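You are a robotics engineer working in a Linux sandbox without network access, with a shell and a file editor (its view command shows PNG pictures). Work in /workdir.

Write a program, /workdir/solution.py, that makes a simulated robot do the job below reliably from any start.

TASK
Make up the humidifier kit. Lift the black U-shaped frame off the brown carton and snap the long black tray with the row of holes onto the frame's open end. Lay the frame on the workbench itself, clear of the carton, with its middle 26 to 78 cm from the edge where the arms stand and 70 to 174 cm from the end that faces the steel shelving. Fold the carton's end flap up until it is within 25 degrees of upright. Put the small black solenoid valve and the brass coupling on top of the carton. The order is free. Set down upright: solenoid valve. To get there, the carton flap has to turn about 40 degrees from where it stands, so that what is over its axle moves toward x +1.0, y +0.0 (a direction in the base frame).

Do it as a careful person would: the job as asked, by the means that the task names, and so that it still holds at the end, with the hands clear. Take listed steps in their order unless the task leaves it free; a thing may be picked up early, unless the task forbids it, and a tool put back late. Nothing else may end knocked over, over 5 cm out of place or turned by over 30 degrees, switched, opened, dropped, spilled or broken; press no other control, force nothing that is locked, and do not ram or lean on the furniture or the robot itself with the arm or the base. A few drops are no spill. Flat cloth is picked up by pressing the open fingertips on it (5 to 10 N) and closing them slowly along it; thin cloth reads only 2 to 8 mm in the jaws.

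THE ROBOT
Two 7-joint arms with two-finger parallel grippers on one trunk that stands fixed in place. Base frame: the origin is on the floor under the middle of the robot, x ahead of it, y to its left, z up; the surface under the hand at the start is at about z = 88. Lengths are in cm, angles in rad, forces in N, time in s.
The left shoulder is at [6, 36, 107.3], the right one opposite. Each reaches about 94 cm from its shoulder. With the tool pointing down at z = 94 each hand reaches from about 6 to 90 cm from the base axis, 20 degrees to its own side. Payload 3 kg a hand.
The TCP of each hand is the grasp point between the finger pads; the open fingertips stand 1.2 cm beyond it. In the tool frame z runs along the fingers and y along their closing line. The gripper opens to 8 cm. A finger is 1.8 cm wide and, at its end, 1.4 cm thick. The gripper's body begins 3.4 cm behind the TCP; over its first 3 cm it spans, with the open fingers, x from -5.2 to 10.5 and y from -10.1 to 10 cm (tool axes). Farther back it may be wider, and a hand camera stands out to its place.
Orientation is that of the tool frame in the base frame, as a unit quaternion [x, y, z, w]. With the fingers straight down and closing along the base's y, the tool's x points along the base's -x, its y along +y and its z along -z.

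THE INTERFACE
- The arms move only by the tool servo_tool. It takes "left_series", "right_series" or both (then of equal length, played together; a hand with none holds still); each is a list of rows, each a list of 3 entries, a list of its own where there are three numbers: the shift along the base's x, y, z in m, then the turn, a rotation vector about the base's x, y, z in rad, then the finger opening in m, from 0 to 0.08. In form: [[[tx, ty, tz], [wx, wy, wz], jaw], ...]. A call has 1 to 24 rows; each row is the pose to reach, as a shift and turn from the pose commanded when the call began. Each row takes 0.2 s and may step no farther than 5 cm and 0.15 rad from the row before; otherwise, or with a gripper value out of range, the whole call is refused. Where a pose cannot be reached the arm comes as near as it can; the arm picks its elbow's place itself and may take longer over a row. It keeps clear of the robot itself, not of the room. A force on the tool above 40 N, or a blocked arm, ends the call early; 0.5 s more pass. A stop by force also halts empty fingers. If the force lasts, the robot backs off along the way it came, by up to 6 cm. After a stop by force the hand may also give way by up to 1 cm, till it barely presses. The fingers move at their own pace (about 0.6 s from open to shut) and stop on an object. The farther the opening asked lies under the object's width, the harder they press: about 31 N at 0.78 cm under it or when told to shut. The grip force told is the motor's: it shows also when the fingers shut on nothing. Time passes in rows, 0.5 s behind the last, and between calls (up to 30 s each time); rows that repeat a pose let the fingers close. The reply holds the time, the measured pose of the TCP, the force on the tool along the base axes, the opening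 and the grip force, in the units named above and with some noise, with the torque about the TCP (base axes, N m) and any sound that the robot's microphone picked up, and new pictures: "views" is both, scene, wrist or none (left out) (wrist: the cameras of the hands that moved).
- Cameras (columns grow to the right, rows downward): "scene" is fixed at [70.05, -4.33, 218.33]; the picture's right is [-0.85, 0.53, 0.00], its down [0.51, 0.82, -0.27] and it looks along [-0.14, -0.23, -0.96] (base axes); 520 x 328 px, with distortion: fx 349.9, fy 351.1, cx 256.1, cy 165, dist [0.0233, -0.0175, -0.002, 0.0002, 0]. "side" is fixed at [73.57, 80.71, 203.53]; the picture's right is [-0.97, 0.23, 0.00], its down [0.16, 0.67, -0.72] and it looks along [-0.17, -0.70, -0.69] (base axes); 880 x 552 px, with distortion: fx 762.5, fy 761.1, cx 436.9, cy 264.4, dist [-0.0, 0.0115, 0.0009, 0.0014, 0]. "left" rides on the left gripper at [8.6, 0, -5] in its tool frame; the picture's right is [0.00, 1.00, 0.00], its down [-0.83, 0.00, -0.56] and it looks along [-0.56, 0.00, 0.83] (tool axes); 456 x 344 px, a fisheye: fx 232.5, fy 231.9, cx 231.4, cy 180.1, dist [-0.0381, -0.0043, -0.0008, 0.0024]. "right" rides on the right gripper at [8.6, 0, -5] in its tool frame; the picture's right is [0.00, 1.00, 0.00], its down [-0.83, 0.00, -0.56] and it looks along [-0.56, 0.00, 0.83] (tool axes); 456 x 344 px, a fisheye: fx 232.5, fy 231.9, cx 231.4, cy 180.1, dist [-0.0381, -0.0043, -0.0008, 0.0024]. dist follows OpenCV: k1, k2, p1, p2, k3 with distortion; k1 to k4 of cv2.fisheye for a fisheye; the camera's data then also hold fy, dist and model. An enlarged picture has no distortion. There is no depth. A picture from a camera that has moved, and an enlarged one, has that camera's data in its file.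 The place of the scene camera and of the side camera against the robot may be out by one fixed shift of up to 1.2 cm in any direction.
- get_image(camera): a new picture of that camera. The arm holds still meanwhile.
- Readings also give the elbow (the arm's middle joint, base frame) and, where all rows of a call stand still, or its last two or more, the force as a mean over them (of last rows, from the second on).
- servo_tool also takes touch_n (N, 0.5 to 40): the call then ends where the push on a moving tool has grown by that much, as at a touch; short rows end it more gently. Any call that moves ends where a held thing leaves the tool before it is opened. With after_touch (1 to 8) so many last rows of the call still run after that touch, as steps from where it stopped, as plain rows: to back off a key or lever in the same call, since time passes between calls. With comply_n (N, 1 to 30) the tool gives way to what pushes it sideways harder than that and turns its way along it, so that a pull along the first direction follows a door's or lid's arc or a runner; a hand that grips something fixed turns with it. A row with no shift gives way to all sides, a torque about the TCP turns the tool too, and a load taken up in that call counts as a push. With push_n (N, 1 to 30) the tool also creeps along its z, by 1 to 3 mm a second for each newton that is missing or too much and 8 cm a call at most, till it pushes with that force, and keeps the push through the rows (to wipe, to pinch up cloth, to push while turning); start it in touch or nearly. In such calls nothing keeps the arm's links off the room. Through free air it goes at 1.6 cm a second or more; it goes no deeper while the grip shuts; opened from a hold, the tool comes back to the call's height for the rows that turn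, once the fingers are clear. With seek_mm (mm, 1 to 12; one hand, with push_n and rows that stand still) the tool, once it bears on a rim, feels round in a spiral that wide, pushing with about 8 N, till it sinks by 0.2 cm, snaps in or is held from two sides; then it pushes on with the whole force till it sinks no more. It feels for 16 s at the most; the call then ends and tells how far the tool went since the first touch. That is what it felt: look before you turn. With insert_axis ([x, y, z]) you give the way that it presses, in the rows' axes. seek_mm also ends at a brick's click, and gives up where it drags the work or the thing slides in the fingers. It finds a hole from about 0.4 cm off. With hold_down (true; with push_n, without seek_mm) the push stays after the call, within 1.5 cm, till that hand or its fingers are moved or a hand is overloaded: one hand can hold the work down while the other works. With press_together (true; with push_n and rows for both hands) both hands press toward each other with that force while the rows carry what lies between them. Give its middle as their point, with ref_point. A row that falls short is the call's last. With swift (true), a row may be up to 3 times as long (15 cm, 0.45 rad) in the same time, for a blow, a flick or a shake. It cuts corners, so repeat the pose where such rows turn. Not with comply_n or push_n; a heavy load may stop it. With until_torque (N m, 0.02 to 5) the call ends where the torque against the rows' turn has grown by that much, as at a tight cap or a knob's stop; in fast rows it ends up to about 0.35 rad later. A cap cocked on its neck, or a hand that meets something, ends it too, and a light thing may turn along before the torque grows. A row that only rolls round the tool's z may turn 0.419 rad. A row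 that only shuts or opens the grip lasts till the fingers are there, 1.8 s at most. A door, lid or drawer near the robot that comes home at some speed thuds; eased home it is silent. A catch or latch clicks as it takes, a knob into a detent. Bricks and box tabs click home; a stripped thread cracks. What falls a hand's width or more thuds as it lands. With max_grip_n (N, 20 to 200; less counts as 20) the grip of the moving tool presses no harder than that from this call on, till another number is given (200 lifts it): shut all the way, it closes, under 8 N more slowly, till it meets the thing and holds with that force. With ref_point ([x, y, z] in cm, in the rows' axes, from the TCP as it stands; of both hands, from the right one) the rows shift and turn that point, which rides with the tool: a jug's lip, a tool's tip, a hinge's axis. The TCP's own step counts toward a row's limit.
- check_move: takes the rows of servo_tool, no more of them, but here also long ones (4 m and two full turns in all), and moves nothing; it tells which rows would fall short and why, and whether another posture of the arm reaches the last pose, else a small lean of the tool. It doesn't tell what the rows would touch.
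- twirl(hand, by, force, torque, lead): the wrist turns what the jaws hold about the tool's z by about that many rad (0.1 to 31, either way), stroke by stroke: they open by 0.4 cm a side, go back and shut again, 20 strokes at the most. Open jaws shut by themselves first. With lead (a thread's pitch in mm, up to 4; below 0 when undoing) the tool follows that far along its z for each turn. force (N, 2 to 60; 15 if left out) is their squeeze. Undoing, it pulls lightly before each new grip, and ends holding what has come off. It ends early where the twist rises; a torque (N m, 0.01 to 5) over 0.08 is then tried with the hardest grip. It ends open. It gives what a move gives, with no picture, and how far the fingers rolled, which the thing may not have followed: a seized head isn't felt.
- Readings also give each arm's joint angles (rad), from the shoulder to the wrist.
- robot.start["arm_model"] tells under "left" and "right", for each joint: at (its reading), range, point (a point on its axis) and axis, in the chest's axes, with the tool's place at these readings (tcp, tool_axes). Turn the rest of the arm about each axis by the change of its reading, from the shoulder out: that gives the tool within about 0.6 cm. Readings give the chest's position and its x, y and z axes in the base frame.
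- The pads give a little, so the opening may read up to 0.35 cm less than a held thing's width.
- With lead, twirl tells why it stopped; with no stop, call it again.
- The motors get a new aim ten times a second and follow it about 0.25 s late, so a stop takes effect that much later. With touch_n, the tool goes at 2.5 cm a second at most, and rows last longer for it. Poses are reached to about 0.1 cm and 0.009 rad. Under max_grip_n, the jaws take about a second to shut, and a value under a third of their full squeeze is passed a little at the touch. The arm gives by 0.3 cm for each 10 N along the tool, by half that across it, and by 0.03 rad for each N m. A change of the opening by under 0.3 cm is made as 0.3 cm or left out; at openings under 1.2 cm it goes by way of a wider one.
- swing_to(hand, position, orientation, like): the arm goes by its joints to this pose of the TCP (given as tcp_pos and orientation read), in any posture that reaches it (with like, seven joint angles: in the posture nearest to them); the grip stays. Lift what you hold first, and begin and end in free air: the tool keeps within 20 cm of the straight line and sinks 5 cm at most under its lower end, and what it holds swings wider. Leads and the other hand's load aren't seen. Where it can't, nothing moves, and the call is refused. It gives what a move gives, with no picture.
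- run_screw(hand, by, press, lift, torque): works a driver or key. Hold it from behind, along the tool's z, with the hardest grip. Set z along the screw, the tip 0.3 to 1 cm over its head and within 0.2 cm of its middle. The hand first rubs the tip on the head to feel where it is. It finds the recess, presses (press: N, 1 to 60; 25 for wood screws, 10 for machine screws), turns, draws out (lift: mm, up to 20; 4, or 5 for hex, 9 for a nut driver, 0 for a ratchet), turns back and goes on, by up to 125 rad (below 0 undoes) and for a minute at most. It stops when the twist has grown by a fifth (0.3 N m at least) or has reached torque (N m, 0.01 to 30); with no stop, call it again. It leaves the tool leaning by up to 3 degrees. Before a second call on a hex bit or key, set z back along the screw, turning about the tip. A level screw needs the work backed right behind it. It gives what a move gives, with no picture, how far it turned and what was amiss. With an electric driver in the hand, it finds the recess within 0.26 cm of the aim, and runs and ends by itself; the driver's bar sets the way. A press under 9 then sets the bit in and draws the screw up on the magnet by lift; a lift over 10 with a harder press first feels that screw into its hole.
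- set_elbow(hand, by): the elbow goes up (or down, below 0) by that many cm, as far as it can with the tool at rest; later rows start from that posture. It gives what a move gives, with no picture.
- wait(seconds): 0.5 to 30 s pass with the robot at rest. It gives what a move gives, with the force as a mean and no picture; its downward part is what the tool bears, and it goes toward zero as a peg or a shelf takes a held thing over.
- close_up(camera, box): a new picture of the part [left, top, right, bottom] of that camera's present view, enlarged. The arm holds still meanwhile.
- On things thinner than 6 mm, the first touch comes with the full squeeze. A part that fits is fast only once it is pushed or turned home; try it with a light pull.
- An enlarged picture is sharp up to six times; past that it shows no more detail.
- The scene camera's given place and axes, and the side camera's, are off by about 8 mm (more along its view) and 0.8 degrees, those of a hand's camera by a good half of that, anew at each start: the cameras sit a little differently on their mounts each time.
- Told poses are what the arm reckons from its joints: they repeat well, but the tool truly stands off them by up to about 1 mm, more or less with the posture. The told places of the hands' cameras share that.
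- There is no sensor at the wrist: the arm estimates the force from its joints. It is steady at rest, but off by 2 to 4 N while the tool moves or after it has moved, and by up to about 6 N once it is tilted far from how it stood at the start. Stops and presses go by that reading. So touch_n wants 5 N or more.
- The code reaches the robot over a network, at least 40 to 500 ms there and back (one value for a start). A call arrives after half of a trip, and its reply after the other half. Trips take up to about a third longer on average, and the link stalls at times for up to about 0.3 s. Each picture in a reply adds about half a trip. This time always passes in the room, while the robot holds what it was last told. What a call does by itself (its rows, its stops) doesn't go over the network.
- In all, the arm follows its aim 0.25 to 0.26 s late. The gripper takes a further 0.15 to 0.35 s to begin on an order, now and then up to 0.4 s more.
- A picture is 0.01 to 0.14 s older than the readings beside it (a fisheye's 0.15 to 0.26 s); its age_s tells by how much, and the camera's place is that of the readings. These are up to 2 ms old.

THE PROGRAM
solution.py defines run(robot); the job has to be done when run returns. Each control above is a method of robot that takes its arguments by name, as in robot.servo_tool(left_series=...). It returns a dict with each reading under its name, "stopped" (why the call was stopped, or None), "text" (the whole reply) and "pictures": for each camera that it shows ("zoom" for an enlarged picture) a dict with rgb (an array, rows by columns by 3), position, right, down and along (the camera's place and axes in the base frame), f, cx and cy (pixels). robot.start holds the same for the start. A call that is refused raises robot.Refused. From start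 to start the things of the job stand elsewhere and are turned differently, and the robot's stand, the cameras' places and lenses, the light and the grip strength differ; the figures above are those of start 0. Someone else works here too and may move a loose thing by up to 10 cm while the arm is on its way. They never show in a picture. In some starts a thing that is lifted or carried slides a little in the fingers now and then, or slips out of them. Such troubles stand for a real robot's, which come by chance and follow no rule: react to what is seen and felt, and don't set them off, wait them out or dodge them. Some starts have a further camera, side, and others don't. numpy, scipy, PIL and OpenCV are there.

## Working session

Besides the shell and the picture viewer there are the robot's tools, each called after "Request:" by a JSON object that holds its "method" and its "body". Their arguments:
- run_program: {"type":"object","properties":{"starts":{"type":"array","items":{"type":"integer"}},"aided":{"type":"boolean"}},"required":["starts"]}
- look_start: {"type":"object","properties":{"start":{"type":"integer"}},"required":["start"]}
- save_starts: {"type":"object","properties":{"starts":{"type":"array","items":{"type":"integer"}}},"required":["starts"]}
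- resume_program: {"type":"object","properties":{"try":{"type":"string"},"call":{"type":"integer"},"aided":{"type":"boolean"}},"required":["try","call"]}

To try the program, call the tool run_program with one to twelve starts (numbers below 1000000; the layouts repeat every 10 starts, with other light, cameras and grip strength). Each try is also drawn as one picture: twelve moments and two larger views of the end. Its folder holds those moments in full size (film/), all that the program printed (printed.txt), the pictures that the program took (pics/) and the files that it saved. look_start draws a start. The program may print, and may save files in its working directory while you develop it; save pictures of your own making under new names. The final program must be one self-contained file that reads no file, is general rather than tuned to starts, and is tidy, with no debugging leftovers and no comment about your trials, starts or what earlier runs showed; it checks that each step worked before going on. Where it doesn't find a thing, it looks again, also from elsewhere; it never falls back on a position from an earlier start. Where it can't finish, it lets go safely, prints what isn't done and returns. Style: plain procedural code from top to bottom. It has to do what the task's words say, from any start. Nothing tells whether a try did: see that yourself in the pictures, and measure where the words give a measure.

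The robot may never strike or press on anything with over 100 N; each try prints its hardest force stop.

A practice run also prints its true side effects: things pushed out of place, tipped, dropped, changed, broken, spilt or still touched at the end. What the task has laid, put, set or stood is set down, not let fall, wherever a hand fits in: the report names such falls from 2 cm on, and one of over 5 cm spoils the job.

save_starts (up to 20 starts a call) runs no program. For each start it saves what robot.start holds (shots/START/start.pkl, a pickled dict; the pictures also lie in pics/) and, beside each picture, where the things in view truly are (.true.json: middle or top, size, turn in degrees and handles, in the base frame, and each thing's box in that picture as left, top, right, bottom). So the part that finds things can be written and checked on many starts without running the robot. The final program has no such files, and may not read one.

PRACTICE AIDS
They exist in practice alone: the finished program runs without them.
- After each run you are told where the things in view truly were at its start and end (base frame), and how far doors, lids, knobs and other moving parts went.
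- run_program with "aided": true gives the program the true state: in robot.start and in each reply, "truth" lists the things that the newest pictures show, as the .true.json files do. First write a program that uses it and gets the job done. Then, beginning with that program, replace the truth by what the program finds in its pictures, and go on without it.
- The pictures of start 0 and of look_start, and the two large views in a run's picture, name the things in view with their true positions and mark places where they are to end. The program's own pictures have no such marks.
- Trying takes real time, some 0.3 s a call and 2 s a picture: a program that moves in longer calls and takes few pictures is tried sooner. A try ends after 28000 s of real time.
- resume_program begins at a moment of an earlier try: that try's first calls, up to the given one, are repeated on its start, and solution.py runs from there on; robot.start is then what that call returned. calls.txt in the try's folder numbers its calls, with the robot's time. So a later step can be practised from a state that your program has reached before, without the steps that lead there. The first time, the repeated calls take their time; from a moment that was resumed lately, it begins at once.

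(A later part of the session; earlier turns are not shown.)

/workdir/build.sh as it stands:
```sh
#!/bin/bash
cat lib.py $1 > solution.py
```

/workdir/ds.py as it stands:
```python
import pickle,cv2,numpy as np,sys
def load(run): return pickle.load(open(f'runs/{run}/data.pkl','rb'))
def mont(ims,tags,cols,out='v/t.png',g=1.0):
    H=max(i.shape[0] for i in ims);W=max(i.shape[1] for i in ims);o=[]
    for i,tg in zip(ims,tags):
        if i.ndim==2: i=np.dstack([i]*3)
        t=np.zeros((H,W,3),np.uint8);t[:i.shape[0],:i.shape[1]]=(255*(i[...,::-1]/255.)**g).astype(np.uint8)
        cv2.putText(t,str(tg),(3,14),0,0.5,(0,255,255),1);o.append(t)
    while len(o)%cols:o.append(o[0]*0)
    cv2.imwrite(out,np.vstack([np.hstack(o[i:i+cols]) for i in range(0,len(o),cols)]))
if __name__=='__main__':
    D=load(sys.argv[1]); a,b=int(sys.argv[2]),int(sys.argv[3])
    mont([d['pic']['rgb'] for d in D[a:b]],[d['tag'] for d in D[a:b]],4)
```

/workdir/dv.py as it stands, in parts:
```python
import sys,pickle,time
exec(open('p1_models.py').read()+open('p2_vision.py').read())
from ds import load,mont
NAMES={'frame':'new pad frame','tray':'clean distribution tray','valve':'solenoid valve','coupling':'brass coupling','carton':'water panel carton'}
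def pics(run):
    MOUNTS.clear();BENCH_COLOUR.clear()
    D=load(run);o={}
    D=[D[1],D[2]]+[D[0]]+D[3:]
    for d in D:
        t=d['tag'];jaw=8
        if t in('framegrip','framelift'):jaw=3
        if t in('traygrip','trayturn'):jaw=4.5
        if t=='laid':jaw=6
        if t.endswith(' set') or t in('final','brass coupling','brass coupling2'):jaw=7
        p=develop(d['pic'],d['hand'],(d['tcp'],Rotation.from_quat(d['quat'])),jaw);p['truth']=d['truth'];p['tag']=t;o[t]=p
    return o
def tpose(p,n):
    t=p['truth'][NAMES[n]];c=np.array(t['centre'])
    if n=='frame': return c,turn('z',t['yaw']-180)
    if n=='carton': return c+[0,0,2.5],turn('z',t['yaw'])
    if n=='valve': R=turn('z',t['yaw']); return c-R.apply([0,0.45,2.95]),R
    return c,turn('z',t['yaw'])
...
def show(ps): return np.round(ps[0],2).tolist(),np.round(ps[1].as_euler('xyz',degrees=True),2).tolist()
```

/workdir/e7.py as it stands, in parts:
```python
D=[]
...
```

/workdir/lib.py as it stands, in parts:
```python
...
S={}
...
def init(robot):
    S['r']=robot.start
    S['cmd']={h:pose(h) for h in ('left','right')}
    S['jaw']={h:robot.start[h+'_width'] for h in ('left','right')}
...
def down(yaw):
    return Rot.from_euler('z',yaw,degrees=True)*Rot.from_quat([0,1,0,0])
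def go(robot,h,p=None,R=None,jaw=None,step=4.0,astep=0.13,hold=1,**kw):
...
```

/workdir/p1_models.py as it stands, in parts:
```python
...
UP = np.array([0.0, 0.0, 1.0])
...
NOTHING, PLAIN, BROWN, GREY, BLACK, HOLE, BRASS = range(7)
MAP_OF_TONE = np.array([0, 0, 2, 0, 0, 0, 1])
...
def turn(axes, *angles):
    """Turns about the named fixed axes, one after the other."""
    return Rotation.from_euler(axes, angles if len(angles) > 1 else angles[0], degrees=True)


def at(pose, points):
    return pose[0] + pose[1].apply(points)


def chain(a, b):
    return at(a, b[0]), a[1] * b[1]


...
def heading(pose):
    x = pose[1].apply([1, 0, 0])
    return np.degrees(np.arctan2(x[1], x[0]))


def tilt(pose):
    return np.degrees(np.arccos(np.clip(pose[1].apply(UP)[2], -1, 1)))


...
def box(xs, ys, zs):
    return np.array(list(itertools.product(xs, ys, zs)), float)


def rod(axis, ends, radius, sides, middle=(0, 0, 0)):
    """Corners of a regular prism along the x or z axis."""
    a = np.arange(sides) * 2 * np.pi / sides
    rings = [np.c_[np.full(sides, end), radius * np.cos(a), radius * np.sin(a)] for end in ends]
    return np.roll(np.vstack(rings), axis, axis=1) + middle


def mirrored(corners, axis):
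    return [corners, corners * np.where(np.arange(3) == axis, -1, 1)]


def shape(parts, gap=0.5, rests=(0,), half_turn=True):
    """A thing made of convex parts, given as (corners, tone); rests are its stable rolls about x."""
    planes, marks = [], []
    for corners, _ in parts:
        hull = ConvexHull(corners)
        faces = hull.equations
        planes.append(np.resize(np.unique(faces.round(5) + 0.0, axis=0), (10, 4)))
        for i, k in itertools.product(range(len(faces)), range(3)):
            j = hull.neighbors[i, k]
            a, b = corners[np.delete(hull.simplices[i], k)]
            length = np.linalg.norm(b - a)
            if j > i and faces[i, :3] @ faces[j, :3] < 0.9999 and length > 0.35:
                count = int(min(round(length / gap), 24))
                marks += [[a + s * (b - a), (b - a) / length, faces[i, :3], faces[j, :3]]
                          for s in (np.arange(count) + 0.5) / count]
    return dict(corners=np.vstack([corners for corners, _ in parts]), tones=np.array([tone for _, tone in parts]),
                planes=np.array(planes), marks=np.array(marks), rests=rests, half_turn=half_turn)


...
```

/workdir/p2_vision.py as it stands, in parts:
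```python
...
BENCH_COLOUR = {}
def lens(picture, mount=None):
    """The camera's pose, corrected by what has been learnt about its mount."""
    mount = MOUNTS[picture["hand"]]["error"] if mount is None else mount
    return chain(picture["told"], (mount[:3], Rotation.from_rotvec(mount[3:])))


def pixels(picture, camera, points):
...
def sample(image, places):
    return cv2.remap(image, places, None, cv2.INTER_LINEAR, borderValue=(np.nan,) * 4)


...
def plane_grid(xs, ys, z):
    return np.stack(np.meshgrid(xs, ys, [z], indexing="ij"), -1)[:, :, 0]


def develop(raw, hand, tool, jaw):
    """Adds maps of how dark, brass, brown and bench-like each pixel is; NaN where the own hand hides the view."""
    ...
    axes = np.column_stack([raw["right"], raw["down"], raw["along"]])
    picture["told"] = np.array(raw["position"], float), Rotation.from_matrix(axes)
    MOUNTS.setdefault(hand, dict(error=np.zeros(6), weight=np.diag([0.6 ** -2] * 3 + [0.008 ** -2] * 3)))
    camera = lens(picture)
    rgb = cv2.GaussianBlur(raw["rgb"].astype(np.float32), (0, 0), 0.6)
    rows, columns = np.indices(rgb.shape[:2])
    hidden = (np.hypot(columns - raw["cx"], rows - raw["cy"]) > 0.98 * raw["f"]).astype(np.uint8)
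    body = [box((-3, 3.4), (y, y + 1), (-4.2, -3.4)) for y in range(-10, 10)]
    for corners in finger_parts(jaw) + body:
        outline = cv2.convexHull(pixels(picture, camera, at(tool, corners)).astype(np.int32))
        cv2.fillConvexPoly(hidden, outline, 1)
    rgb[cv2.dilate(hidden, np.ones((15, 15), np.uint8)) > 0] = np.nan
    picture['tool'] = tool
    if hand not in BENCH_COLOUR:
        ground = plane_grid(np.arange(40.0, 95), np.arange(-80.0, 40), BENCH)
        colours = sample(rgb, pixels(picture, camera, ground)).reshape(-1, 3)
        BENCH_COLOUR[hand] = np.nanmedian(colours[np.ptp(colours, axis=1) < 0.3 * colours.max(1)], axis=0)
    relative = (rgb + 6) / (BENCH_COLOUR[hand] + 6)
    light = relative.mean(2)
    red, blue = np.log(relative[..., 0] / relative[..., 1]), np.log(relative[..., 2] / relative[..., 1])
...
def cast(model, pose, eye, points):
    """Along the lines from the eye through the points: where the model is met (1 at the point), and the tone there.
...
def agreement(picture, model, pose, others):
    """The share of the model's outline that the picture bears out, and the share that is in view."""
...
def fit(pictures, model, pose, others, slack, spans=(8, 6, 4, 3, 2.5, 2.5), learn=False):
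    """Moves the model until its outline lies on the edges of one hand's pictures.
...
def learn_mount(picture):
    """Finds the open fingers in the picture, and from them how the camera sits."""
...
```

```bash
cd /workdir && python - <<'E'
s=open('p1_models.py').read()
a=s.index("def shape(")
s=s[:a]+'''def shape(parts, gap=0.5, rests=(0,), yaws=range(0, 180, 5)):
    """A thing made of convex parts, each given as (corners, tone).

    gap spaces the marks on its edges, rests are its stable rolls about x, yaws the headings that a search tries.
    """
    planes, marks = [], []
    for corners, _ in parts:
        hull = ConvexHull(corners)
        faces = hull.equations
        planes.append(np.resize(np.unique(faces.round(5) + 0.0, axis=0), (10, 4)))
        for i, k in itertools.product(range(len(faces)), range(3)):
            j = hull.neighbors[i, k]
            a, b = corners[np.delete(hull.simplices[i], k)]
            length = np.linalg.norm(b - a)
            if j > i and faces[i, :3] @ faces[j, :3] < 0.9999 and length > 0.7 * gap:
                count = int(min(round(length / gap), 24))
                marks += [[a + s * (b - a), (b - a) / length, faces[i, :3], faces[j, :3]]
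                          for s in (np.arange(count) + 0.5) / count]
    return dict(corners=np.vstack([corners for corners, _ in parts]), tones=np.array([tone for _, tone in parts]),
                planes=np.array(planes), marks=np.array(marks), rests=rests, yaws=yaws)


def toned(tone, *parts):
    return [(corners, tone) for corners in parts]


def frame_parts():
    """Origin in the middle, the open end toward -y."""
    web = np.vstack([box((13.12, 13.22), (-19.8, 17.9), (-2.72, 2.72)), box((13.56,), (-19.8, 17.9), (0,))])
    rail = np.vstack([box((12.22,), (-19.4, 17.9), (2.52, 2.66)), box((13.43,), (-19.4, 17.9), (2.6, 2.8))])
    rails = [r for half in mirrored(rail, 2) for r in mirrored(half, 0)]
    end = np.vstack([box((-13.2, 13.2), (15.63, 17.9), (-2.38, 2.38)), box((0,), (18.76,), (-2.38, 2.38))])
    return toned(BLACK, *mirrored(web, 0), *rails, end, box((-0.9, 0.9), (18, 19.8), (-0.8, 0.8)))


def tray_parts():
    """Origin in the middle, long along x, the flanged open side up."""
    sides = mirrored(box((-12.75, 12.75), (2.05, 2.25), (0.1, 2.4)), 1)
    ends = mirrored(box((12.61, 12.75), (-2.05, 2.05), (0.1, 2.4)), 0)
    flanges = mirrored(box((-11.38, 11.38), (2.25, 3.53), (2.2, 2.4)), 1)
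    tabs = mirrored(box((12.75, 13.22), (-1.65, 1.65), (2.2, 2.4)), 0)
    skirts = mirrored(box((-12.05, 12.05), (2.2, 2.39), (-2.5, -0.7)), 1)
    floor = box((-12.75, 12.75), (-2.25, 2.25), (-0.7, 0.1))
    holes = [rod(2, (0.1, 0.55), 0.87, 8, (3.775 * (i - 2.5), 0, 0)) for i in range(6)]
    return toned(BLACK, *sides, *ends, *flanges, *tabs, *skirts, floor) + toned(HOLE, *holes)


def valve_parts():
    """Origin under the middle of the foot, the ports along x."""
    nuts = mirrored(rod(0, (2.27, 3.35), 0.72, 6, (0, 0, 1.2)), 0)
    pipe, cap = rod(0, (-2.27, 2.27), 0.45, 6, (0, 0, 1.2)), rod(2, (5.3, 5.9), 0.62, 6)
    body, coil = box((-1.5, 1.5), (-0.95, 0.95), (0, 2.2)), box((-1.53, 1.53), (-1.5, 1.5), (2.3, 5.3))
    return toned(BRASS, *nuts, pipe, cap, body) + toned(BLACK, coil)


def coupling_parts():
    """Origin in the middle, long along x."""
    return toned(BRASS, *mirrored(rod(0, (1.0, 2.55), 1.5, 6), 0), rod(0, (-1, 1), 1.05, 8))


def carton_parts():
    """Origin in the middle of the top, the flap toward -x."""
    printed, body = box((-16.7, 16.7), (-12.53, 12.18), (0, 0.02)), box((-17.3, 17.3), (-13.2, 13.2), (-5, 0))
    return [(printed, BROWN), (body, PLAIN)]


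def finger_parts(jaw=8.0):
    """In the tool frame: the pale backs and links of the fingers, and their dark pads."""
    back = box((-0.9, 0.9), (0.93, 1.43), (-0.6, 0.95))
    link = np.vstack([box((-0.9, 0.9), (0.8, 1.57), (-0.6,)), box((-0.9, 0.9), (1.51, 2.53), (-2,))])
    pad = box((-0.9, 0.9), (0.05, 0.93), (-0.6, 0.95))
    return [(corners, tone) for part, tone in ((back, BROWN), (link, BROWN), (pad, PLAIN))
            for corners in mirrored(part + (0, jaw / 2, 0), 1)]


def knuckles(jaw):
    return mirrored(box((-1.0, 1.0), (jaw / 2 + 0.7, jaw / 2 + 2.6), (-3.4, -2)), 1)


SHAPES = {
    "fingers": shape(finger_parts(), gap=0.2),
    "frame": shape(frame_parts(), yaws=range(0, 360, 4)),
    "tray": shape(tray_parts(), rests=(0, 76, -76, 180)),
    "valve": shape(valve_parts(), gap=0.3, rests=(0, 70, -70), yaws=range(0, 180, 15)),
    "coupling": shape(coupling_parts(), gap=0.3, yaws=range(0, 180, 15)),
    "carton": shape(carton_parts(), yaws=range(-88, 90, 4)),
}
'''
open('p1_models.py','w').write(s)
s=open('p2_vision.py').read()
s=s.replace("for corners in finger_parts(jaw) + body:","for corners in [corners for corners, _ in finger_parts(jaw)] + knuckles(jaw) + body:").replace("np.ones((15, 15), np.uint8)","np.ones((9, 9), np.uint8)")
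s+='''

def resting(model, roll):
    """The pose of a model that lies at this roll on a surface at height 0."""
    rotation = turn("x", roll)
    return -UP * rotation.apply(model["corners"])[:, 2].min(), rotation


def stencil(model, roll):
    """Points on and around a resting model as seen from above: (place, map, weight); the weights of a map sum to 0."""
    pose = resting(model, roll)
    corners = at(pose, model["corners"])
    low, high = corners.min(0), corners.max(0)
    ground = plane_grid(np.arange(low[0] - 5, high[0] + 5, 0.25), np.arange(low[1] - 5, high[1] + 5, 0.25), 0)
    eye, points = 1e4 * UP, ground.reshape(-1, 3)
    reach, tones = cast(model, pose, eye, points)
    apart = 0.25 * cv2.distanceTransform((tones == NOTHING).reshape(ground.shape[:2]).astype(np.uint8), cv2.DIST_L2, 3)
    ring = np.abs(apart.ravel() - 0.9 - 0.25 * high[2]) < 0.5
    points[:, 2] = np.where(tones == NOTHING, high[2] / 2, eye[2] * (1 - np.minimum(reach, 1)))
    points[tones == GREY, 2] *= 0.7
    entries = []
    for index in set(MAP_OF_TONE[tones[tones > PLAIN]]):
        own = (tones > PLAIN) & (MAP_OF_TONE[tones] == index)
        for group, weight in ((own, 1.0), (~own & (ring | (tones > PLAIN)), -1.0)):
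            chosen = np.random.default_rng(0).permutation(points[group])[:60]
            entries += [(point, index, weight / len(chosen)) for point in chosen]
    return pose, entries


def guesses(picture, name, level, middle, radius):
    """The likeliest poses of a thing that rests at this level within radius of the middle, best first."""
    model, cell = SHAPES[name], 0.6
    margin = int((np.linalg.norm(model["corners"], axis=1).max() + 6) / cell)
    inner = int(radius / cell)
    steps = cell * np.arange(-inner - margin, inner + margin + 1)
    camera, count = lens(picture), 2 * inner + 1
    plain = np.array([0.45, 0, 0, 0], np.float32)
    maps = cv2.GaussianBlur(np.where(np.isnan(picture["maps"]), plain, picture["maps"]), (0, 0), 0.8) - plain
    layers = [np.nan_to_num(sample(maps, pixels(picture, camera, plane_grid(middle[0] + steps, middle[1] + steps, z))))
              .transpose(2, 0, 1).copy() for z in level + np.arange(9.0)]
    found = []
    for roll in model["rests"]:
        pose, entries = stencil(model, roll)
        places = np.array([place for place, _, _ in entries])
        best, best_yaw = np.full((count, count), -np.inf, np.float32), np.zeros((count, count))
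        for yaw in model["yaws"]:
            cells = np.rint(turn("z", yaw).apply(places) / (cell, cell, 1) + (margin, margin, 0)).astype(int)
            score = np.zeros_like(best)
            for (i, j, k), (_, index, weight) in zip(cells, entries):
                score += weight * layers[k][index, i:i + count, j:j + count]
            best_yaw[score > best] = yaw
            best = np.maximum(best, score)
        for _ in range(3):
            i, j = np.unravel_index(best.argmax(), best.shape)
            place = np.array([middle[0] + steps[margin + i], middle[1] + steps[margin + j], level])
            found.append((best[i, j], chain((place, turn("z", best_yaw[i, j])), pose)))
            best[max(i - 5, 0):i + 6, max(j - 5, 0):j + 6] = -np.inf
    return [pose for score, pose in sorted(found, key=lambda f: -f[0]) if score > 0.1]
'''
open('p2_vision.py','w').write(s)
s=open('dv.py').read()
s=s.replace("    for d in D:\n","    for d in D[:2]:\n        learn_mount(develop(d['pic'],d['hand'],(d['tcp'],Rotation.from_quat(d['quat'])),8))\n    for d in D:\n").replace("R.apply([0,0.45,2.95])","R.apply([0,0.5,2.95])")
open('dv.py','w').write(s)
E
cat > t10.py <<'E'
from dv import *
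for r in ['011_start0','011_start11','011_start12','011_start13','011_start15']:
    P=pics(r)
    for n,t,lev in(('carton','survey_l',88),('frame','survey_l',93),('tray','survey_r',88),('valve','survey_r',88),('coupling','survey_r',88)):
        p=P[t];t0=time.time();G=guesses(p,n,lev,(62,-25),65);t1=time.time()-t0
        if NAMES[n] not in p['truth']: print('not in view',n);continue
        T=tpose(p,n);o=[]
        for g in G[:7]:
            f=fit([p],SHAPES[n],g,{},(2,2,.1,.5,.5,10),spans=(4,3,2,2));a=agreement(p,SHAPES[n],f,{})
            o.append(f"{np.linalg.norm(f[0]-T[0]):.1f}/{tilt(f):.0f}/{(heading(f)-heading(T)+90)%180-90:.0f}:{a[0]:.2f}")
        print(r[4:],n,round(t1,1),round(time.time()-t0,1),' '.join(o))
E
python t10.py
```

```text
start0 carton 0.2 0.2 0.5/0/-0:0.64 3.8/0/-0:0.65 5.8/0/90:0.32
start0 frame 0.3 0.3 3.8/0/-0:0.60 1.2/0/-3:0.43 10.0/0/-1:0.40
start0 tray 0.4 0.7 52.3/76/-0:0.65 53.4/0/1:0.48 52.4/76/-1:0.60 54.1/180/4:0.49 28.8/180/87:0.22 28.6/76/84:0.32 51.9/76/-2:0.38
start0 valve 0.2 0.3 57.7/70/71:0.06 55.6/70/-39:0.15 55.1/70/84:0.08 54.1/70/-89:0.17 47.5/70/40:0.05 53.1/70/87:0.10 55.2/0/-34:0.10
start0 coupling 0.1 0.1 51.1/0/-67:0.27 0.2/0/-25:0.39
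start11 carton 0.2 0.2 0.4/0/-0:0.63 6.0/0/90:0.36 5.6/0/90:0.47
start11 frame 0.3 0.3 4.2/0/-1:0.38 1.4/0/-1:0.30 10.3/0/-0:0.44
start11 tray 0.4 0.7 52.2/76/-1:0.66 52.0/0/-5:0.51 51.9/180/-4:0.46 54.8/180/9:0.30 53.5/0/0:0.23 31.9/76/84:0.23 39.6/76/81:0.39
start11 valve 0.2 0.3 45.2/70/64:0.23 47.5/70/63:0.22 48.4/70/82:0.17 46.7/70/66:0.15 52.4/70/-87:0.14 49.3/70/63:0.15 45.2/0/81:0.20
start11 coupling 0.1 0.1 24.0/0/-21:0.23 0.6/0/11:0.31
start12 carton 0.2 0.2 0.3/0/-0:0.63 5.1/0/90:0.52 5.3/0/90:0.48
start12 frame 0.3 0.4 3.9/0/-1:0.41 1.2/0/-1:0.38 9.9/0/0:0.42
start12 tray 0.5 0.8 55.3/180/11:0.45 53.7/0/2:0.29 50.6/76/1:0.54 53.6/0/2:0.56 54.8/180/6:0.70 34.8/76/90:0.29 53.3/180/-4:0.20
start12 valve 0.2 0.3 44.8/70/4:0.23 48.5/70/5:0.23 51.9/70/2:0.24 49.9/70/1:0.15 52.4/70/-0:0.15 46.1/70/6:0.14 47.6/0/13:0.19
start12 coupling 0.1 0.1 0.8/0/-2:0.33 24.1/0/20:0.27 21.9/0/80:0.15
start13 carton 0.2 0.2 0.3/0/-0:0.63 5.0/0/90:0.52 5.5/0/90:0.50
start13 frame 0.3 0.3 4.0/0/-1:0.38 1.3/0/-3:0.41 10.1/0/0:0.43
start13 tray 0.5 0.7 52.1/76/-6:0.59 55.5/180/1:0.37 54.3/0/2:0.20 55.2/180/5:0.76 54.1/0/2:0.51 32.3/76/90:0.29 29.7/76/81:0.28
start13 valve 0.2 0.3 54.1/70/-37:0.06 44.0/70/-21:0.23 53.4/70/7:0.12 47.3/70/-11:0.17 46.1/70/-26:0.16 48.8/70/82:0.04 53.6/0/-82:0.12
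start13 coupling 0.1 0.1 39.0/0/19:0.39 35.4/0/47:0.26
start15 carton 0.2 0.2 0.6/0/-0:0.64 4.9/0/90:0.57 5.3/0/90:0.54
start15 frame 0.3 0.3 1.8/0/-1:0.29 5.2/0/-1:0.32 12.9/0/-1:0.30
not in view tray
start15 valve 0.2 0.3 31.8/70/-35:0.06 31.3/70/10:0.12 41.4/70/-23:0.23 47.4/70/-5:0.22 49.7/70/-36:0.15 26.0/70/85:0.13 28.8/0/39:0.10
start15 coupling 0.1 0.1 0.3/0/-9:0.41 27.8/0/-22:0.36 40.1/0/-64:0.27
```

```bash
cd /workdir && cat > t11.py <<'E'
from dv import *
import glob
def stats(p,n,ps,tone):
    m=SHAPES[n];c=at(ps,m['corners']);lo,hi=c.min(0),c.max(0)
    g=plane_grid(np.linspace(lo[0]-2,hi[0]+2,60),np.linspace(lo[1]-2,hi[1]+2,60),hi[2]-1).reshape(-1,3);cam=lens(p)
    g=g[cast(m,ps,cam[0],g)[1]==tone]
    rgb=cv2.GaussianBlur(p['rgb'].astype(np.float32),(0,0),.6);v=sample(rgb,pixels(p,cam,g[None]))[0]
    rel=(v+6)/(BENCH_COLOUR[p['hand']]+6);red,blue=np.log(rel[:,0]/rel[:,1]),np.log(rel[:,2]/rel[:,1]);q=lambda a:np.nanpercentile(a,[20,50,80]).round(2)
    return f"L{q(rel.mean(1))} r{q(red)} b{q(blue)} idx{q(-blue-red)}"
for r in ['011_start0','011_start11','011_start12','011_start13','011_start15']:
    P=pics(r);p=P['survey_r']
    print(r,BENCH_COLOUR['right'].round())
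    for n in('valve','coupling'):
        if NAMES[n] in p['truth']:print('  ',n,stats(p,n,tpose(p,n),BRASS))
    for t in('carton2','frame'):p=P[t];print('   carton',stats(p,'carton',tpose(p,'carton'),BROWN))
ims=[pics(r)['survey_r']['rgb'] for r in ['011_start0','011_start11','011_start13','011_start15']]
mont(ims,['']*4,4,g=.8)
E
python t11.py
```

```text
011_start0 [70. 76. 72.]
   valve L[0.55 0.65 0.92] r[0.06 0.17 0.2 ] b[-0.49 -0.33 -0.06] idx[-0.    0.16  0.29]
   coupling L[0.77 1.23 1.55] r[0.12 0.18 0.21] b[-0.4  -0.33 -0.19] idx[0.06 0.15 0.19]
   carton L[1.03 1.54 1.78] r[0.19 0.21 0.23] b[-0.18 -0.17 -0.13] idx[-0.07 -0.05 -0.03]
   carton L[0.82 1.39 1.54] r[0.18 0.2  0.21] b[-0.2  -0.18 -0.14] idx[-0.04 -0.02 -0.01]
011_start11 [79. 80. 68.]
   valve L[0.58 0.81 1.55] r[0.12 0.16 0.19] b[-0.44 -0.35 -0.22] idx[0.1  0.19 0.26]
   coupling L[0.87 1.11 1.43] r[0.1  0.15 0.19] b[-0.38 -0.29 -0.18] idx[0.08 0.14 0.19]
   carton L[1.09 1.47 1.72] r[0.21 0.22 0.23] b[-0.19 -0.17 -0.14] idx[-0.07 -0.05 -0.04]
   carton L[0.92 1.47 1.61] r[0.2  0.21 0.22] b[-0.2  -0.19 -0.16] idx[-0.05 -0.03 -0.01]
011_start12 [71. 73. 68.]
   valve L[0.84 1.1  1.33] r[0.16 0.19 0.21] b[-0.52 -0.42 -0.29] idx[0.13 0.22 0.31]
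   coupling L[0.79 1.03 1.63] r[0.13 0.16 0.2 ] b[-0.4  -0.31 -0.23] idx[0.09 0.15 0.2 ]
   carton L[0.85 1.33 1.59] r[0.2  0.22 0.23] b[-0.19 -0.17 -0.13] idx[-0.07 -0.05 -0.03]
   carton L[0.77 1.27 1.41] r[0.19 0.21 0.22] b[-0.19 -0.18 -0.15] idx[-0.06 -0.03 -0.01]
011_start13 [74. 76. 64.]
   valve L[0.64 0.74 1.13] r[0.05 0.18 0.22] b[-0.58 -0.42  0.05] idx[-0.09  0.24  0.35]
   coupling L[1.45 2.36 3.07] r[0.03 0.06 0.12] b[-0.16 -0.01  0.08] idx[-0.11 -0.06  0.04]
   carton L[1.13 1.81 2.06] r[0.2  0.21 0.22] b[-0.18 -0.16 -0.13] idx[-0.07 -0.05 -0.03]
   carton L[0.81 1.19 1.29] r[0.18 0.19 0.2 ] b[-0.2  -0.18 -0.15] idx[-0.04 -0.01 -0.  ]
011_start15 [55. 59. 55.]
   valve L[0.83 1.18 1.49] r[0.15 0.18 0.2 ] b[-0.48 -0.4  -0.29] idx[0.13 0.22 0.28]
   coupling L[0.95 1.32 1.67] r[0.13 0.17 0.19] b[-0.38 -0.29 -0.19] idx[0.06 0.12 0.19]
   carton L[1.27 1.95 2.23] r[0.2  0.22 0.22] b[-0.19 -0.17 -0.14] idx[-0.07 -0.05 -0.04]
   carton L[0.83 1.35 1.47] r[0.2  0.22 0.22] b[-0.19 -0.18 -0.15] idx[-0.05 -0.04 -0.02]
```

View /workdir/v/t.png

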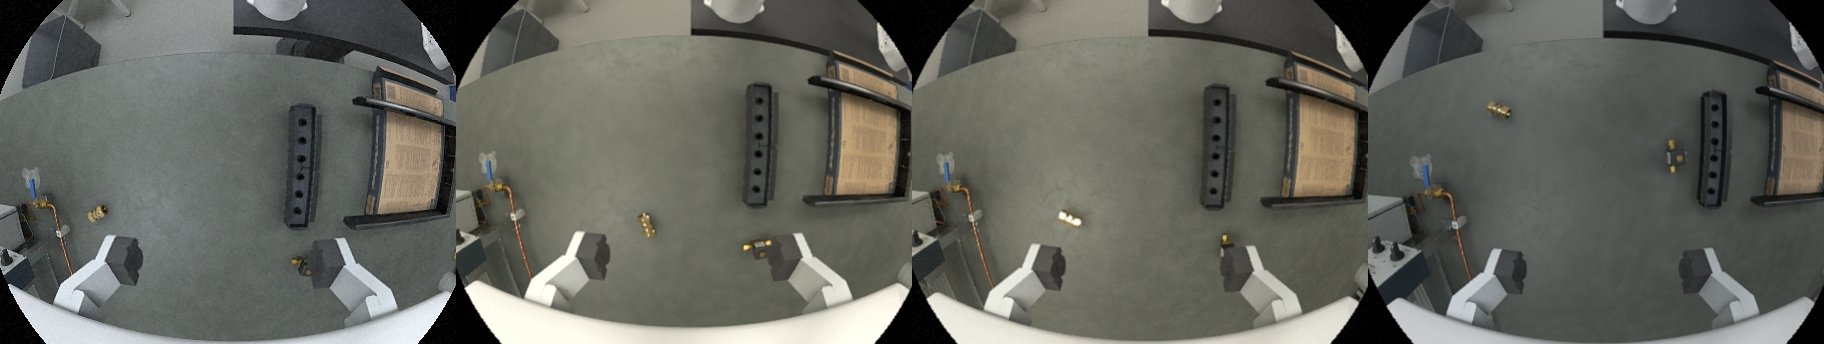

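```bash
cd /workdir && cat > e8.py <<'E'
def RZ(a): return Rot.from_euler('z',a,degrees=True)
def RY(a): return Rot.from_euler('y',a,degrees=True)
def chk(robot,h,p,R,tag):
    p0,R0=pose(h)
    r=robot.check_move(**{h+'_series':[[list((np.array(p)-p0)/100),list((R*R0.inv()).as_rotvec()),0.08]]})
    print(tag,{k:v for k,v in r.items() if k!='pictures'})
def run(robot):
    init(robot);S['jaw']={'left':8,'right':8}
    print({k:np.round(v,2).tolist() for k,v in robot.start['arm_model']['right'].items() if k!='joints'} if 0 else robot.start['arm_model']['right'])
    chk(robot,'right',[60,-50,100],down(0),'ok')
    chk(robot,'right',[95,-50,100],down(0),'far')
    chk(robot,'right',[55,-50,100],down(170),'yaw170')
    chk(robot,'right',[55,-50,100],down(-170),'yaw-170')
    chk(robot,'right',[50,11,120],down(0),'other hand')
    r=go(robot,'right',[90,-50,110],down(0));print(r['text'])
    r=robot.servo_tool(right_series=[[[0,0,0],[0,0,0],0.08]]*2);print(r['right_tcp_pos'],list(r.keys()))
    r=robot.servo_tool(right_series=[[[-0.04,0,0],[0,0,0],0.08]]*2);print(r['right_tcp_pos'],r['right_orientation'])
E
./build.sh e8.py
```

```text
(no output)
```

Request:
{"method": "run_program", "body": {"starts": [0]}}

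```text
start 0: the program ran to its end; ended at 6 s after 8 calls; force stops 0; side effects: none; picture: runs/012_start0/film.png
truly, at the start (base frame, cm): new pad frame middle [53.0, -4.8, 95.8], turned 180.0 degrees; grey workbench top [82.0, -35.0, 88.0], turned -90.0 degrees; carton flap middle [31.1, -2.0, 89.7], turned to 45.0 degrees (shut 0.0, open 170.0); brass coupling middle [67.0, -82.8, 89.4], turned 117.0 degrees; water panel carton middle [50.1, -2.0, 90.5], turned 0.0 degrees; solenoid valve middle [78.6, -31.0, 90.9], turned 80.0 degrees; clean distribution tray middle [55.0, -35.0, 90.5], turned 0.0 degrees; tuck tongue middle [30.1, -2.0, 91.9], turned to -0.0 degrees (shut 0.0, open 95.0)
truly, at the end (base frame, cm): new pad frame middle [53.0, -4.8, 95.8], turned 180.0 degrees; grey workbench top [82.0, -35.0, 88.0], turned -90.0 degrees; carton flap middle [31.1, -2.0, 89.7], turned to 45.0 degrees (shut 0.0, open 170.0); brass coupling middle [67.0, -82.8, 89.4], turned 117.0 degrees; water panel carton middle [50.1, -2.0, 90.5], turned 0.0 degrees; solenoid valve middle [78.6, -31.0, 90.9], turned 80.0 degrees; clean distribution tray middle [55.0, -35.0, 90.5], turned 0.0 degrees; tuck tongue middle [30.1, -2.0, 91.9], turned to -0.0 degrees (shut 0.0, open 95.0)
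truly, parts that move: carton flap turns from 0 (shut) to 170 (open) degrees: 45 at the start, 45 to 45 on the way, 45 at the end; tuck tongue turns from 0 (shut) to 95 (open) degrees: -0 at the start, -0 to -0 on the way, -0 at the end
_axes': [[-1.0, 0.0008, 0.0004], [0.0008, 1.0, -0.0015], [-0.0004, -0.0015, -1.0]]}
ok {'stopped': None, 'text': 'every row is in reach', 'every row is in reach': ''}
far {'stopped': None, 'text': 'right hand would fall short: row 1 (row 1: the arm is stretched; short by 12.9 cm and 0.0 rad; no clear posture reaches the last pose from here)', 'right hand would fall short': 'row 1 (row 1: the arm is stretched; short by 12.9 cm and 0.0 rad; no clear posture reaches the last pose from here)'}
yaw170 {'stopped': None, 'text': 'every row is in reach', 'every row is in reach': ''}
yaw-170 {'stopped': None, 'text': 'every row is in reach', 'every row is in reach': ''}
other hand {'stopped': None, 'text': 'right hand would fall short: row 1 (row 1: the arm would meet the other arm; short by 8.4 cm and 0.0 rad; no clear posture reaches the last pose from here)', 'right hand would fall short': 'row 1 (row 1: the arm would meet the other arm; short by 8.4 cm and 0.0 rad; no clear posture reaches the last pose from here)'}
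off right [ 90. -50. 110.] [ 81.37 -46.58 112.02]
time: 3.3
left_tcp_pos: [51.2, 11.63, 120.29]
left_orientation: [0.0, 1.0, 0.0, 0.0]
left_wrist_force: [-0.6, -0.7, 0.8]
left_torque: [-0.08, -0.16, 0.0]
left_width: 8.0
left_grasp_force: 0.1
left_joint angles: [0.389, -0.155, 0.098, 1.906, 0.016, 1.389, 0.482]
left_elbow: [8.69, 34.0, 139.8]
right_tcp_pos: [81.37, -46.58, 112.02]
right_orientation: [0.001, 1.0, -0.001, 0.001]
right_wrist_force: [0.2, -0.9, 0.3]
right_torque: [0.07, 0.03, -0.04]
right_width: 8.0
right_grasp_force: 0.1
right_joint angles: [-0.134, 0.995, -0.021, 0.393, 0.017, 1.752, -0.141]
right_elbow: [36.7, -40.29, 117.61]
right hand out of reach, approached as far as the arm can: row 10 (row 10: the arm is stretched; short by 1.8 cm and 0.0 rad)
right joints allow a turn about the tool's z of: [2.269, -3.491]
chest position: [-0.01, 0.01, 107.32]
chest axes: [[1.0, 0.0, -0.0001], [0.0, 1.0, 0.0], [0.0001, 0.0, 1.0]]
[81.33, -46.57, 112.06] ['stopped', 'text', 'time', 'left_tcp_pos', 'left_orientation', 'left_wrist_force', 'left_mean force', 'left_torque', 'left_width', 'left_grasp_force', 'left_joint angles', 'left_elbow', 'right_tcp_pos', 'right_orientation', 'right_wrist_force', 'right_mean force', 'right_torque', 'right_width', 'right_grasp_force', 'right_joint angles', 'right_elbow', "right joints allow a turn about the tool's z of", 'chest position', 'chest axes', 'pictures']
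[77.27, -46.59, 112.03] [0.001, 1.0, -0.001, 0.0]
```

```bash
cd /workdir && cat > t12.py <<'E'
from dv import *
ims=[]
for r in ['011_start0','011_start11','011_start13','011_start15']:
    P=pics(r);p=P['survey_l2'];g=plane_grid(np.arange(10,130,.3),np.arange(0,130,.3),88);uv=pixels(p,lens(p),g)
    im=cv2.remap(p['rgb'],uv,None,1);b=np.nan_to_num(sample(p['maps'],uv)[...,3])
    ca=tpose(P['survey_l'],'carton')[0]
    cv2.rectangle(im,(0,int((ca[0]-20.1-10)/.3)),(int((ca[1]+89)/.3),int((ca[0]+84-10)/.3)),(255,0,0),1)
    ims+=[im,(b*255).astype(np.uint8)]
mont(ims,['']*8,4,g=.7)
E
python t12.py
```

```text
(no output)
```

View /workdir/v/t.png

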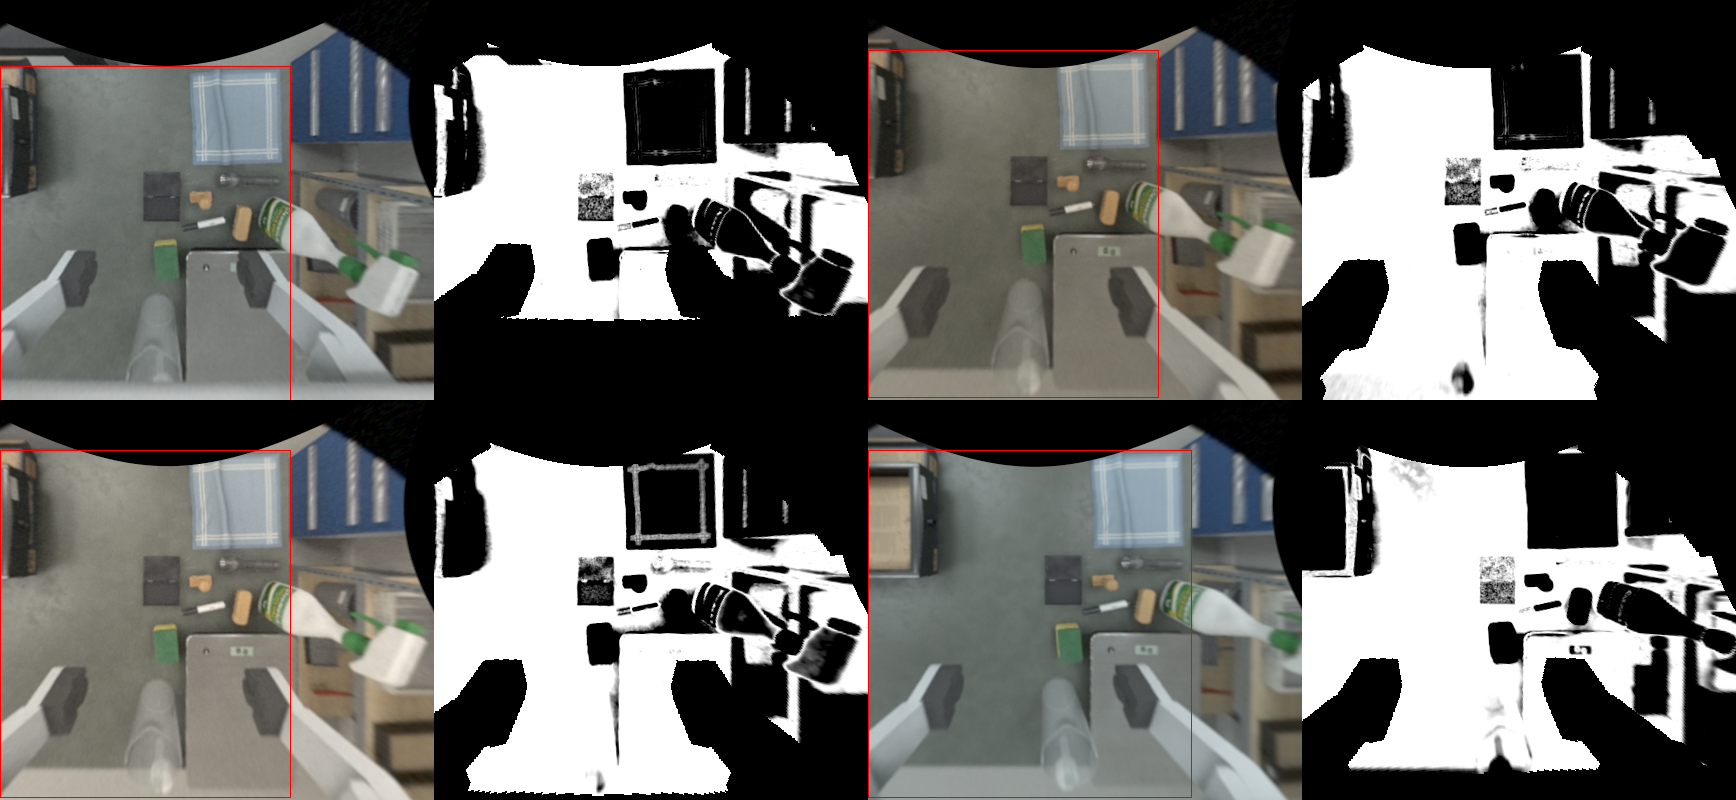

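```bash
cd /workdir && grep -h -i -E "stopped|heard|left the|touch" runs/*/printed.txt | cut -c1-260 | sed 's/[0-9.]\+/N/g' | sort | uniq -c | sort -rn | head -20; cat runs/011_start11/printed.txt | tail -6 | cut -c1-330; cat > t13.py <<'E'
from dv import *
for r in ['011_start0','011_start11','011_start12','011_start13','011_start15']:
    P=pics(r)
    for t in('carton','carton2'):
        p=P[t];C=fit([p],SHAPES['carton'],tpose(p,'carton'),{'frame':tpose(p,'frame')},(1,1,.1,.3,.3,3),spans=(4,3,2,2))
        an=np.radians(np.arange(-5,70,.5));fold=np.c_[-17.4-4.55*np.sin(an),0*an,-4.9+4.55*np.cos(an)]
        pts=fold[:,None]+np.c_[np.zeros(19),np.arange(-9,10.),np.zeros(19)]
        v=[np.nanmean(sample(p['maps'],pixels(p,lens(p),at(C,(pts+(s,0,0)).reshape(-1,3)).reshape(pts.shape)))[...,2],1) for s in(.15,-.15)]
        d=v[0]-v[1];pk=[(float(np.degrees(an[i]).round(1)),round(float(d[i]),2)) for i in range(1,len(d)-1) if d[i]>=d[i-1] and d[i]>d[i+1] and d[i]>.15]
        print(r,t,show(C),np.round(C[0]-tpose(p,'carton')[0],2),pk,p['truth']['carton flap']['now'])
E
python t13.py
```

```text
      8 STOPPED stopped in row N (right hand): the force on the tool changed by as much as was asked; the
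      2 STOPPED stopped in row N (right hand): the held thing left the tool; the commanded pose is now the measured one
      2 STOPPED stopped in row N (right hand): the force on the tool changed by as much as was asked; the 
      2     > stopped in row N (right hand): the held thing left the tool; the commanded pose is now the measured one
      2     > heard: snap
      1 yawN {'stopped': None, 'text': 'every row is in reach', 'every row is in reach': ''}
      1 yaw-N {'stopped': None, 'text': 'every row is in reach', 'every row is in reach': ''}
      1 stopped in row N (right hand): the held thing left the tool; the commanded pose is now the measured one
      1 other hand {'stopped': None, 'text': 'right hand would fall short: row N (row N: the arm would meet the other arm; short by N cm and N rad; no clear posture reaches the last pose from here)', 'right hand would fall short': 'row N (row N: the arm would meet
      1 ok {'stopped': None, 'text': 'every row is in reach', 'every row is in reach': ''}
      1 far {'stopped': None, 'text': 'right hand would fall short: row N (row N: the arm is stretched; short by N cm and N rad; no clear posture reaches the last pose from here)', 'right hand would fall short': 'row N (row N: the arm is stretched; short by N 
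      1 [N, -N, N] ['stopped', 'text', 'time', 'left_tcp_pos', 'left_orientation', 'left_wrist_force', 'left_mean force', 'left_torque', 'left_width', 'left_grasp_force', 'left_joint angles', 'left_elbow', 'right_tcp_pos', 'right_orientation', 'right_wris
      1 STOPPED stopped in row N (right hand): the held thing left the tool; the commanded pose is now the
      1 STOPPED stopped in row N (right hand): the force on the tool passed its limit at N N (the readings are from after the stop); the commanded pose is now the measured one
      1 STOPPED stopped in row N (right hand): the force on the tool passed its limit at N N (the reading
      1 STOPPED stopped in row N (right hand): the force on the tool passed its limit at N N (the readin
      1     > stopped in row N (right hand): the force on the tool passed its limit at N N (the readings are from after the stop); the commanded pose is now the measured one
      1     > heard: thud
      new pad frame {'centre': [80.2, 2.9, 91.3], 'yaw': -180.0, 'tilt': 89, 'foot_top_z': [88.2, 94.4]}
      clean distribution tray {'centre': [80.2, -14.6, 91.5], 'yaw': 0.0, 'tilt': 89, 'foot_top_z': [87.9, 95.1]}
solenoid valve 3.21 24.6
STOPPED stopped in row 6 (right hand): the held thing left the tool; the commanded pose is now the
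solenoid valve lost t=135.6 | l [40.02, 39.98, 122.01] F[0.16, -0.05, 0.05] T[0.02, 0.0, 0.06] w6.05 g0.0 | r [63.48, -21.14, 101.24] F[0.12, 0.17, -0.05] T[0.03, -0.02, 0.0] w0.0 g0.0
      solenoid valve {'centre': [87.6, -22.6, 89.7], 'yaw': -84.0, 'tilt': 70, 'foot_top_z': [86.8, 92.5]}
011_start0 carton ([50.22, -2.28, 92.98], [-0.02, 0.01, -0.3]) [ 0.12 -0.28 -0.02] [(4.5, 0.58), (46.5, 0.43)] 45.0
011_start0 carton2 ([50.74, -2.14, 92.99], [-0.02, -0.01, -0.35]) [ 0.04 -0.14 -0.01] [(19.0, 0.5)] 18.5
011_start11 carton ([45.15, -2.19, 93.01], [-0.02, -0.01, -0.38]) [ 0.05 -0.19  0.01] [(4.0, 0.51), (47.0, 0.42)] 45.0
011_start11 carton2 ([45.67, -2.2, 93.01], [-0.02, -0.0, -0.4]) [-0.03 -0.2   0.01] [(19.5, 0.47)] 18.5
011_start12 carton ([45.06, -2.18, 92.95], [-0.01, 0.01, -0.21]) [-0.04 -0.18 -0.05] [(5.0, 0.51), (46.5, 0.44)] 45.0
011_start12 carton2 ([45.7, -2.17, 92.96], [-0.02, 0.0, -0.21]) [ 0.   -0.17 -0.04] [(18.5, 0.5)] 18.5
011_start13 carton ([45.11, -1.98, 92.99], [-0.01, -0.02, -0.26]) [ 0.01  0.02 -0.01] [(5.5, 0.59), (46.5, 0.37)] 45.0
011_start13 carton2 ([45.59, -1.93, 93.03], [-0.01, 0.01, -0.2]) [-0.01  0.07  0.03] [(19.5, 0.43)] 18.5
011_start15 carton ([45.12, 8.17, 93.01], [-0.01, -0.01, 0.31]) [0.02 0.17 0.01] [(7.0, 0.55), (46.0, 0.37)] 45.0
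011_start15 carton2 ([45.68, 8.19, 93.01], [-0.02, -0.01, 0.34]) [-0.02  0.19  0.01] [(19.0, 0.45)] 18.5
```

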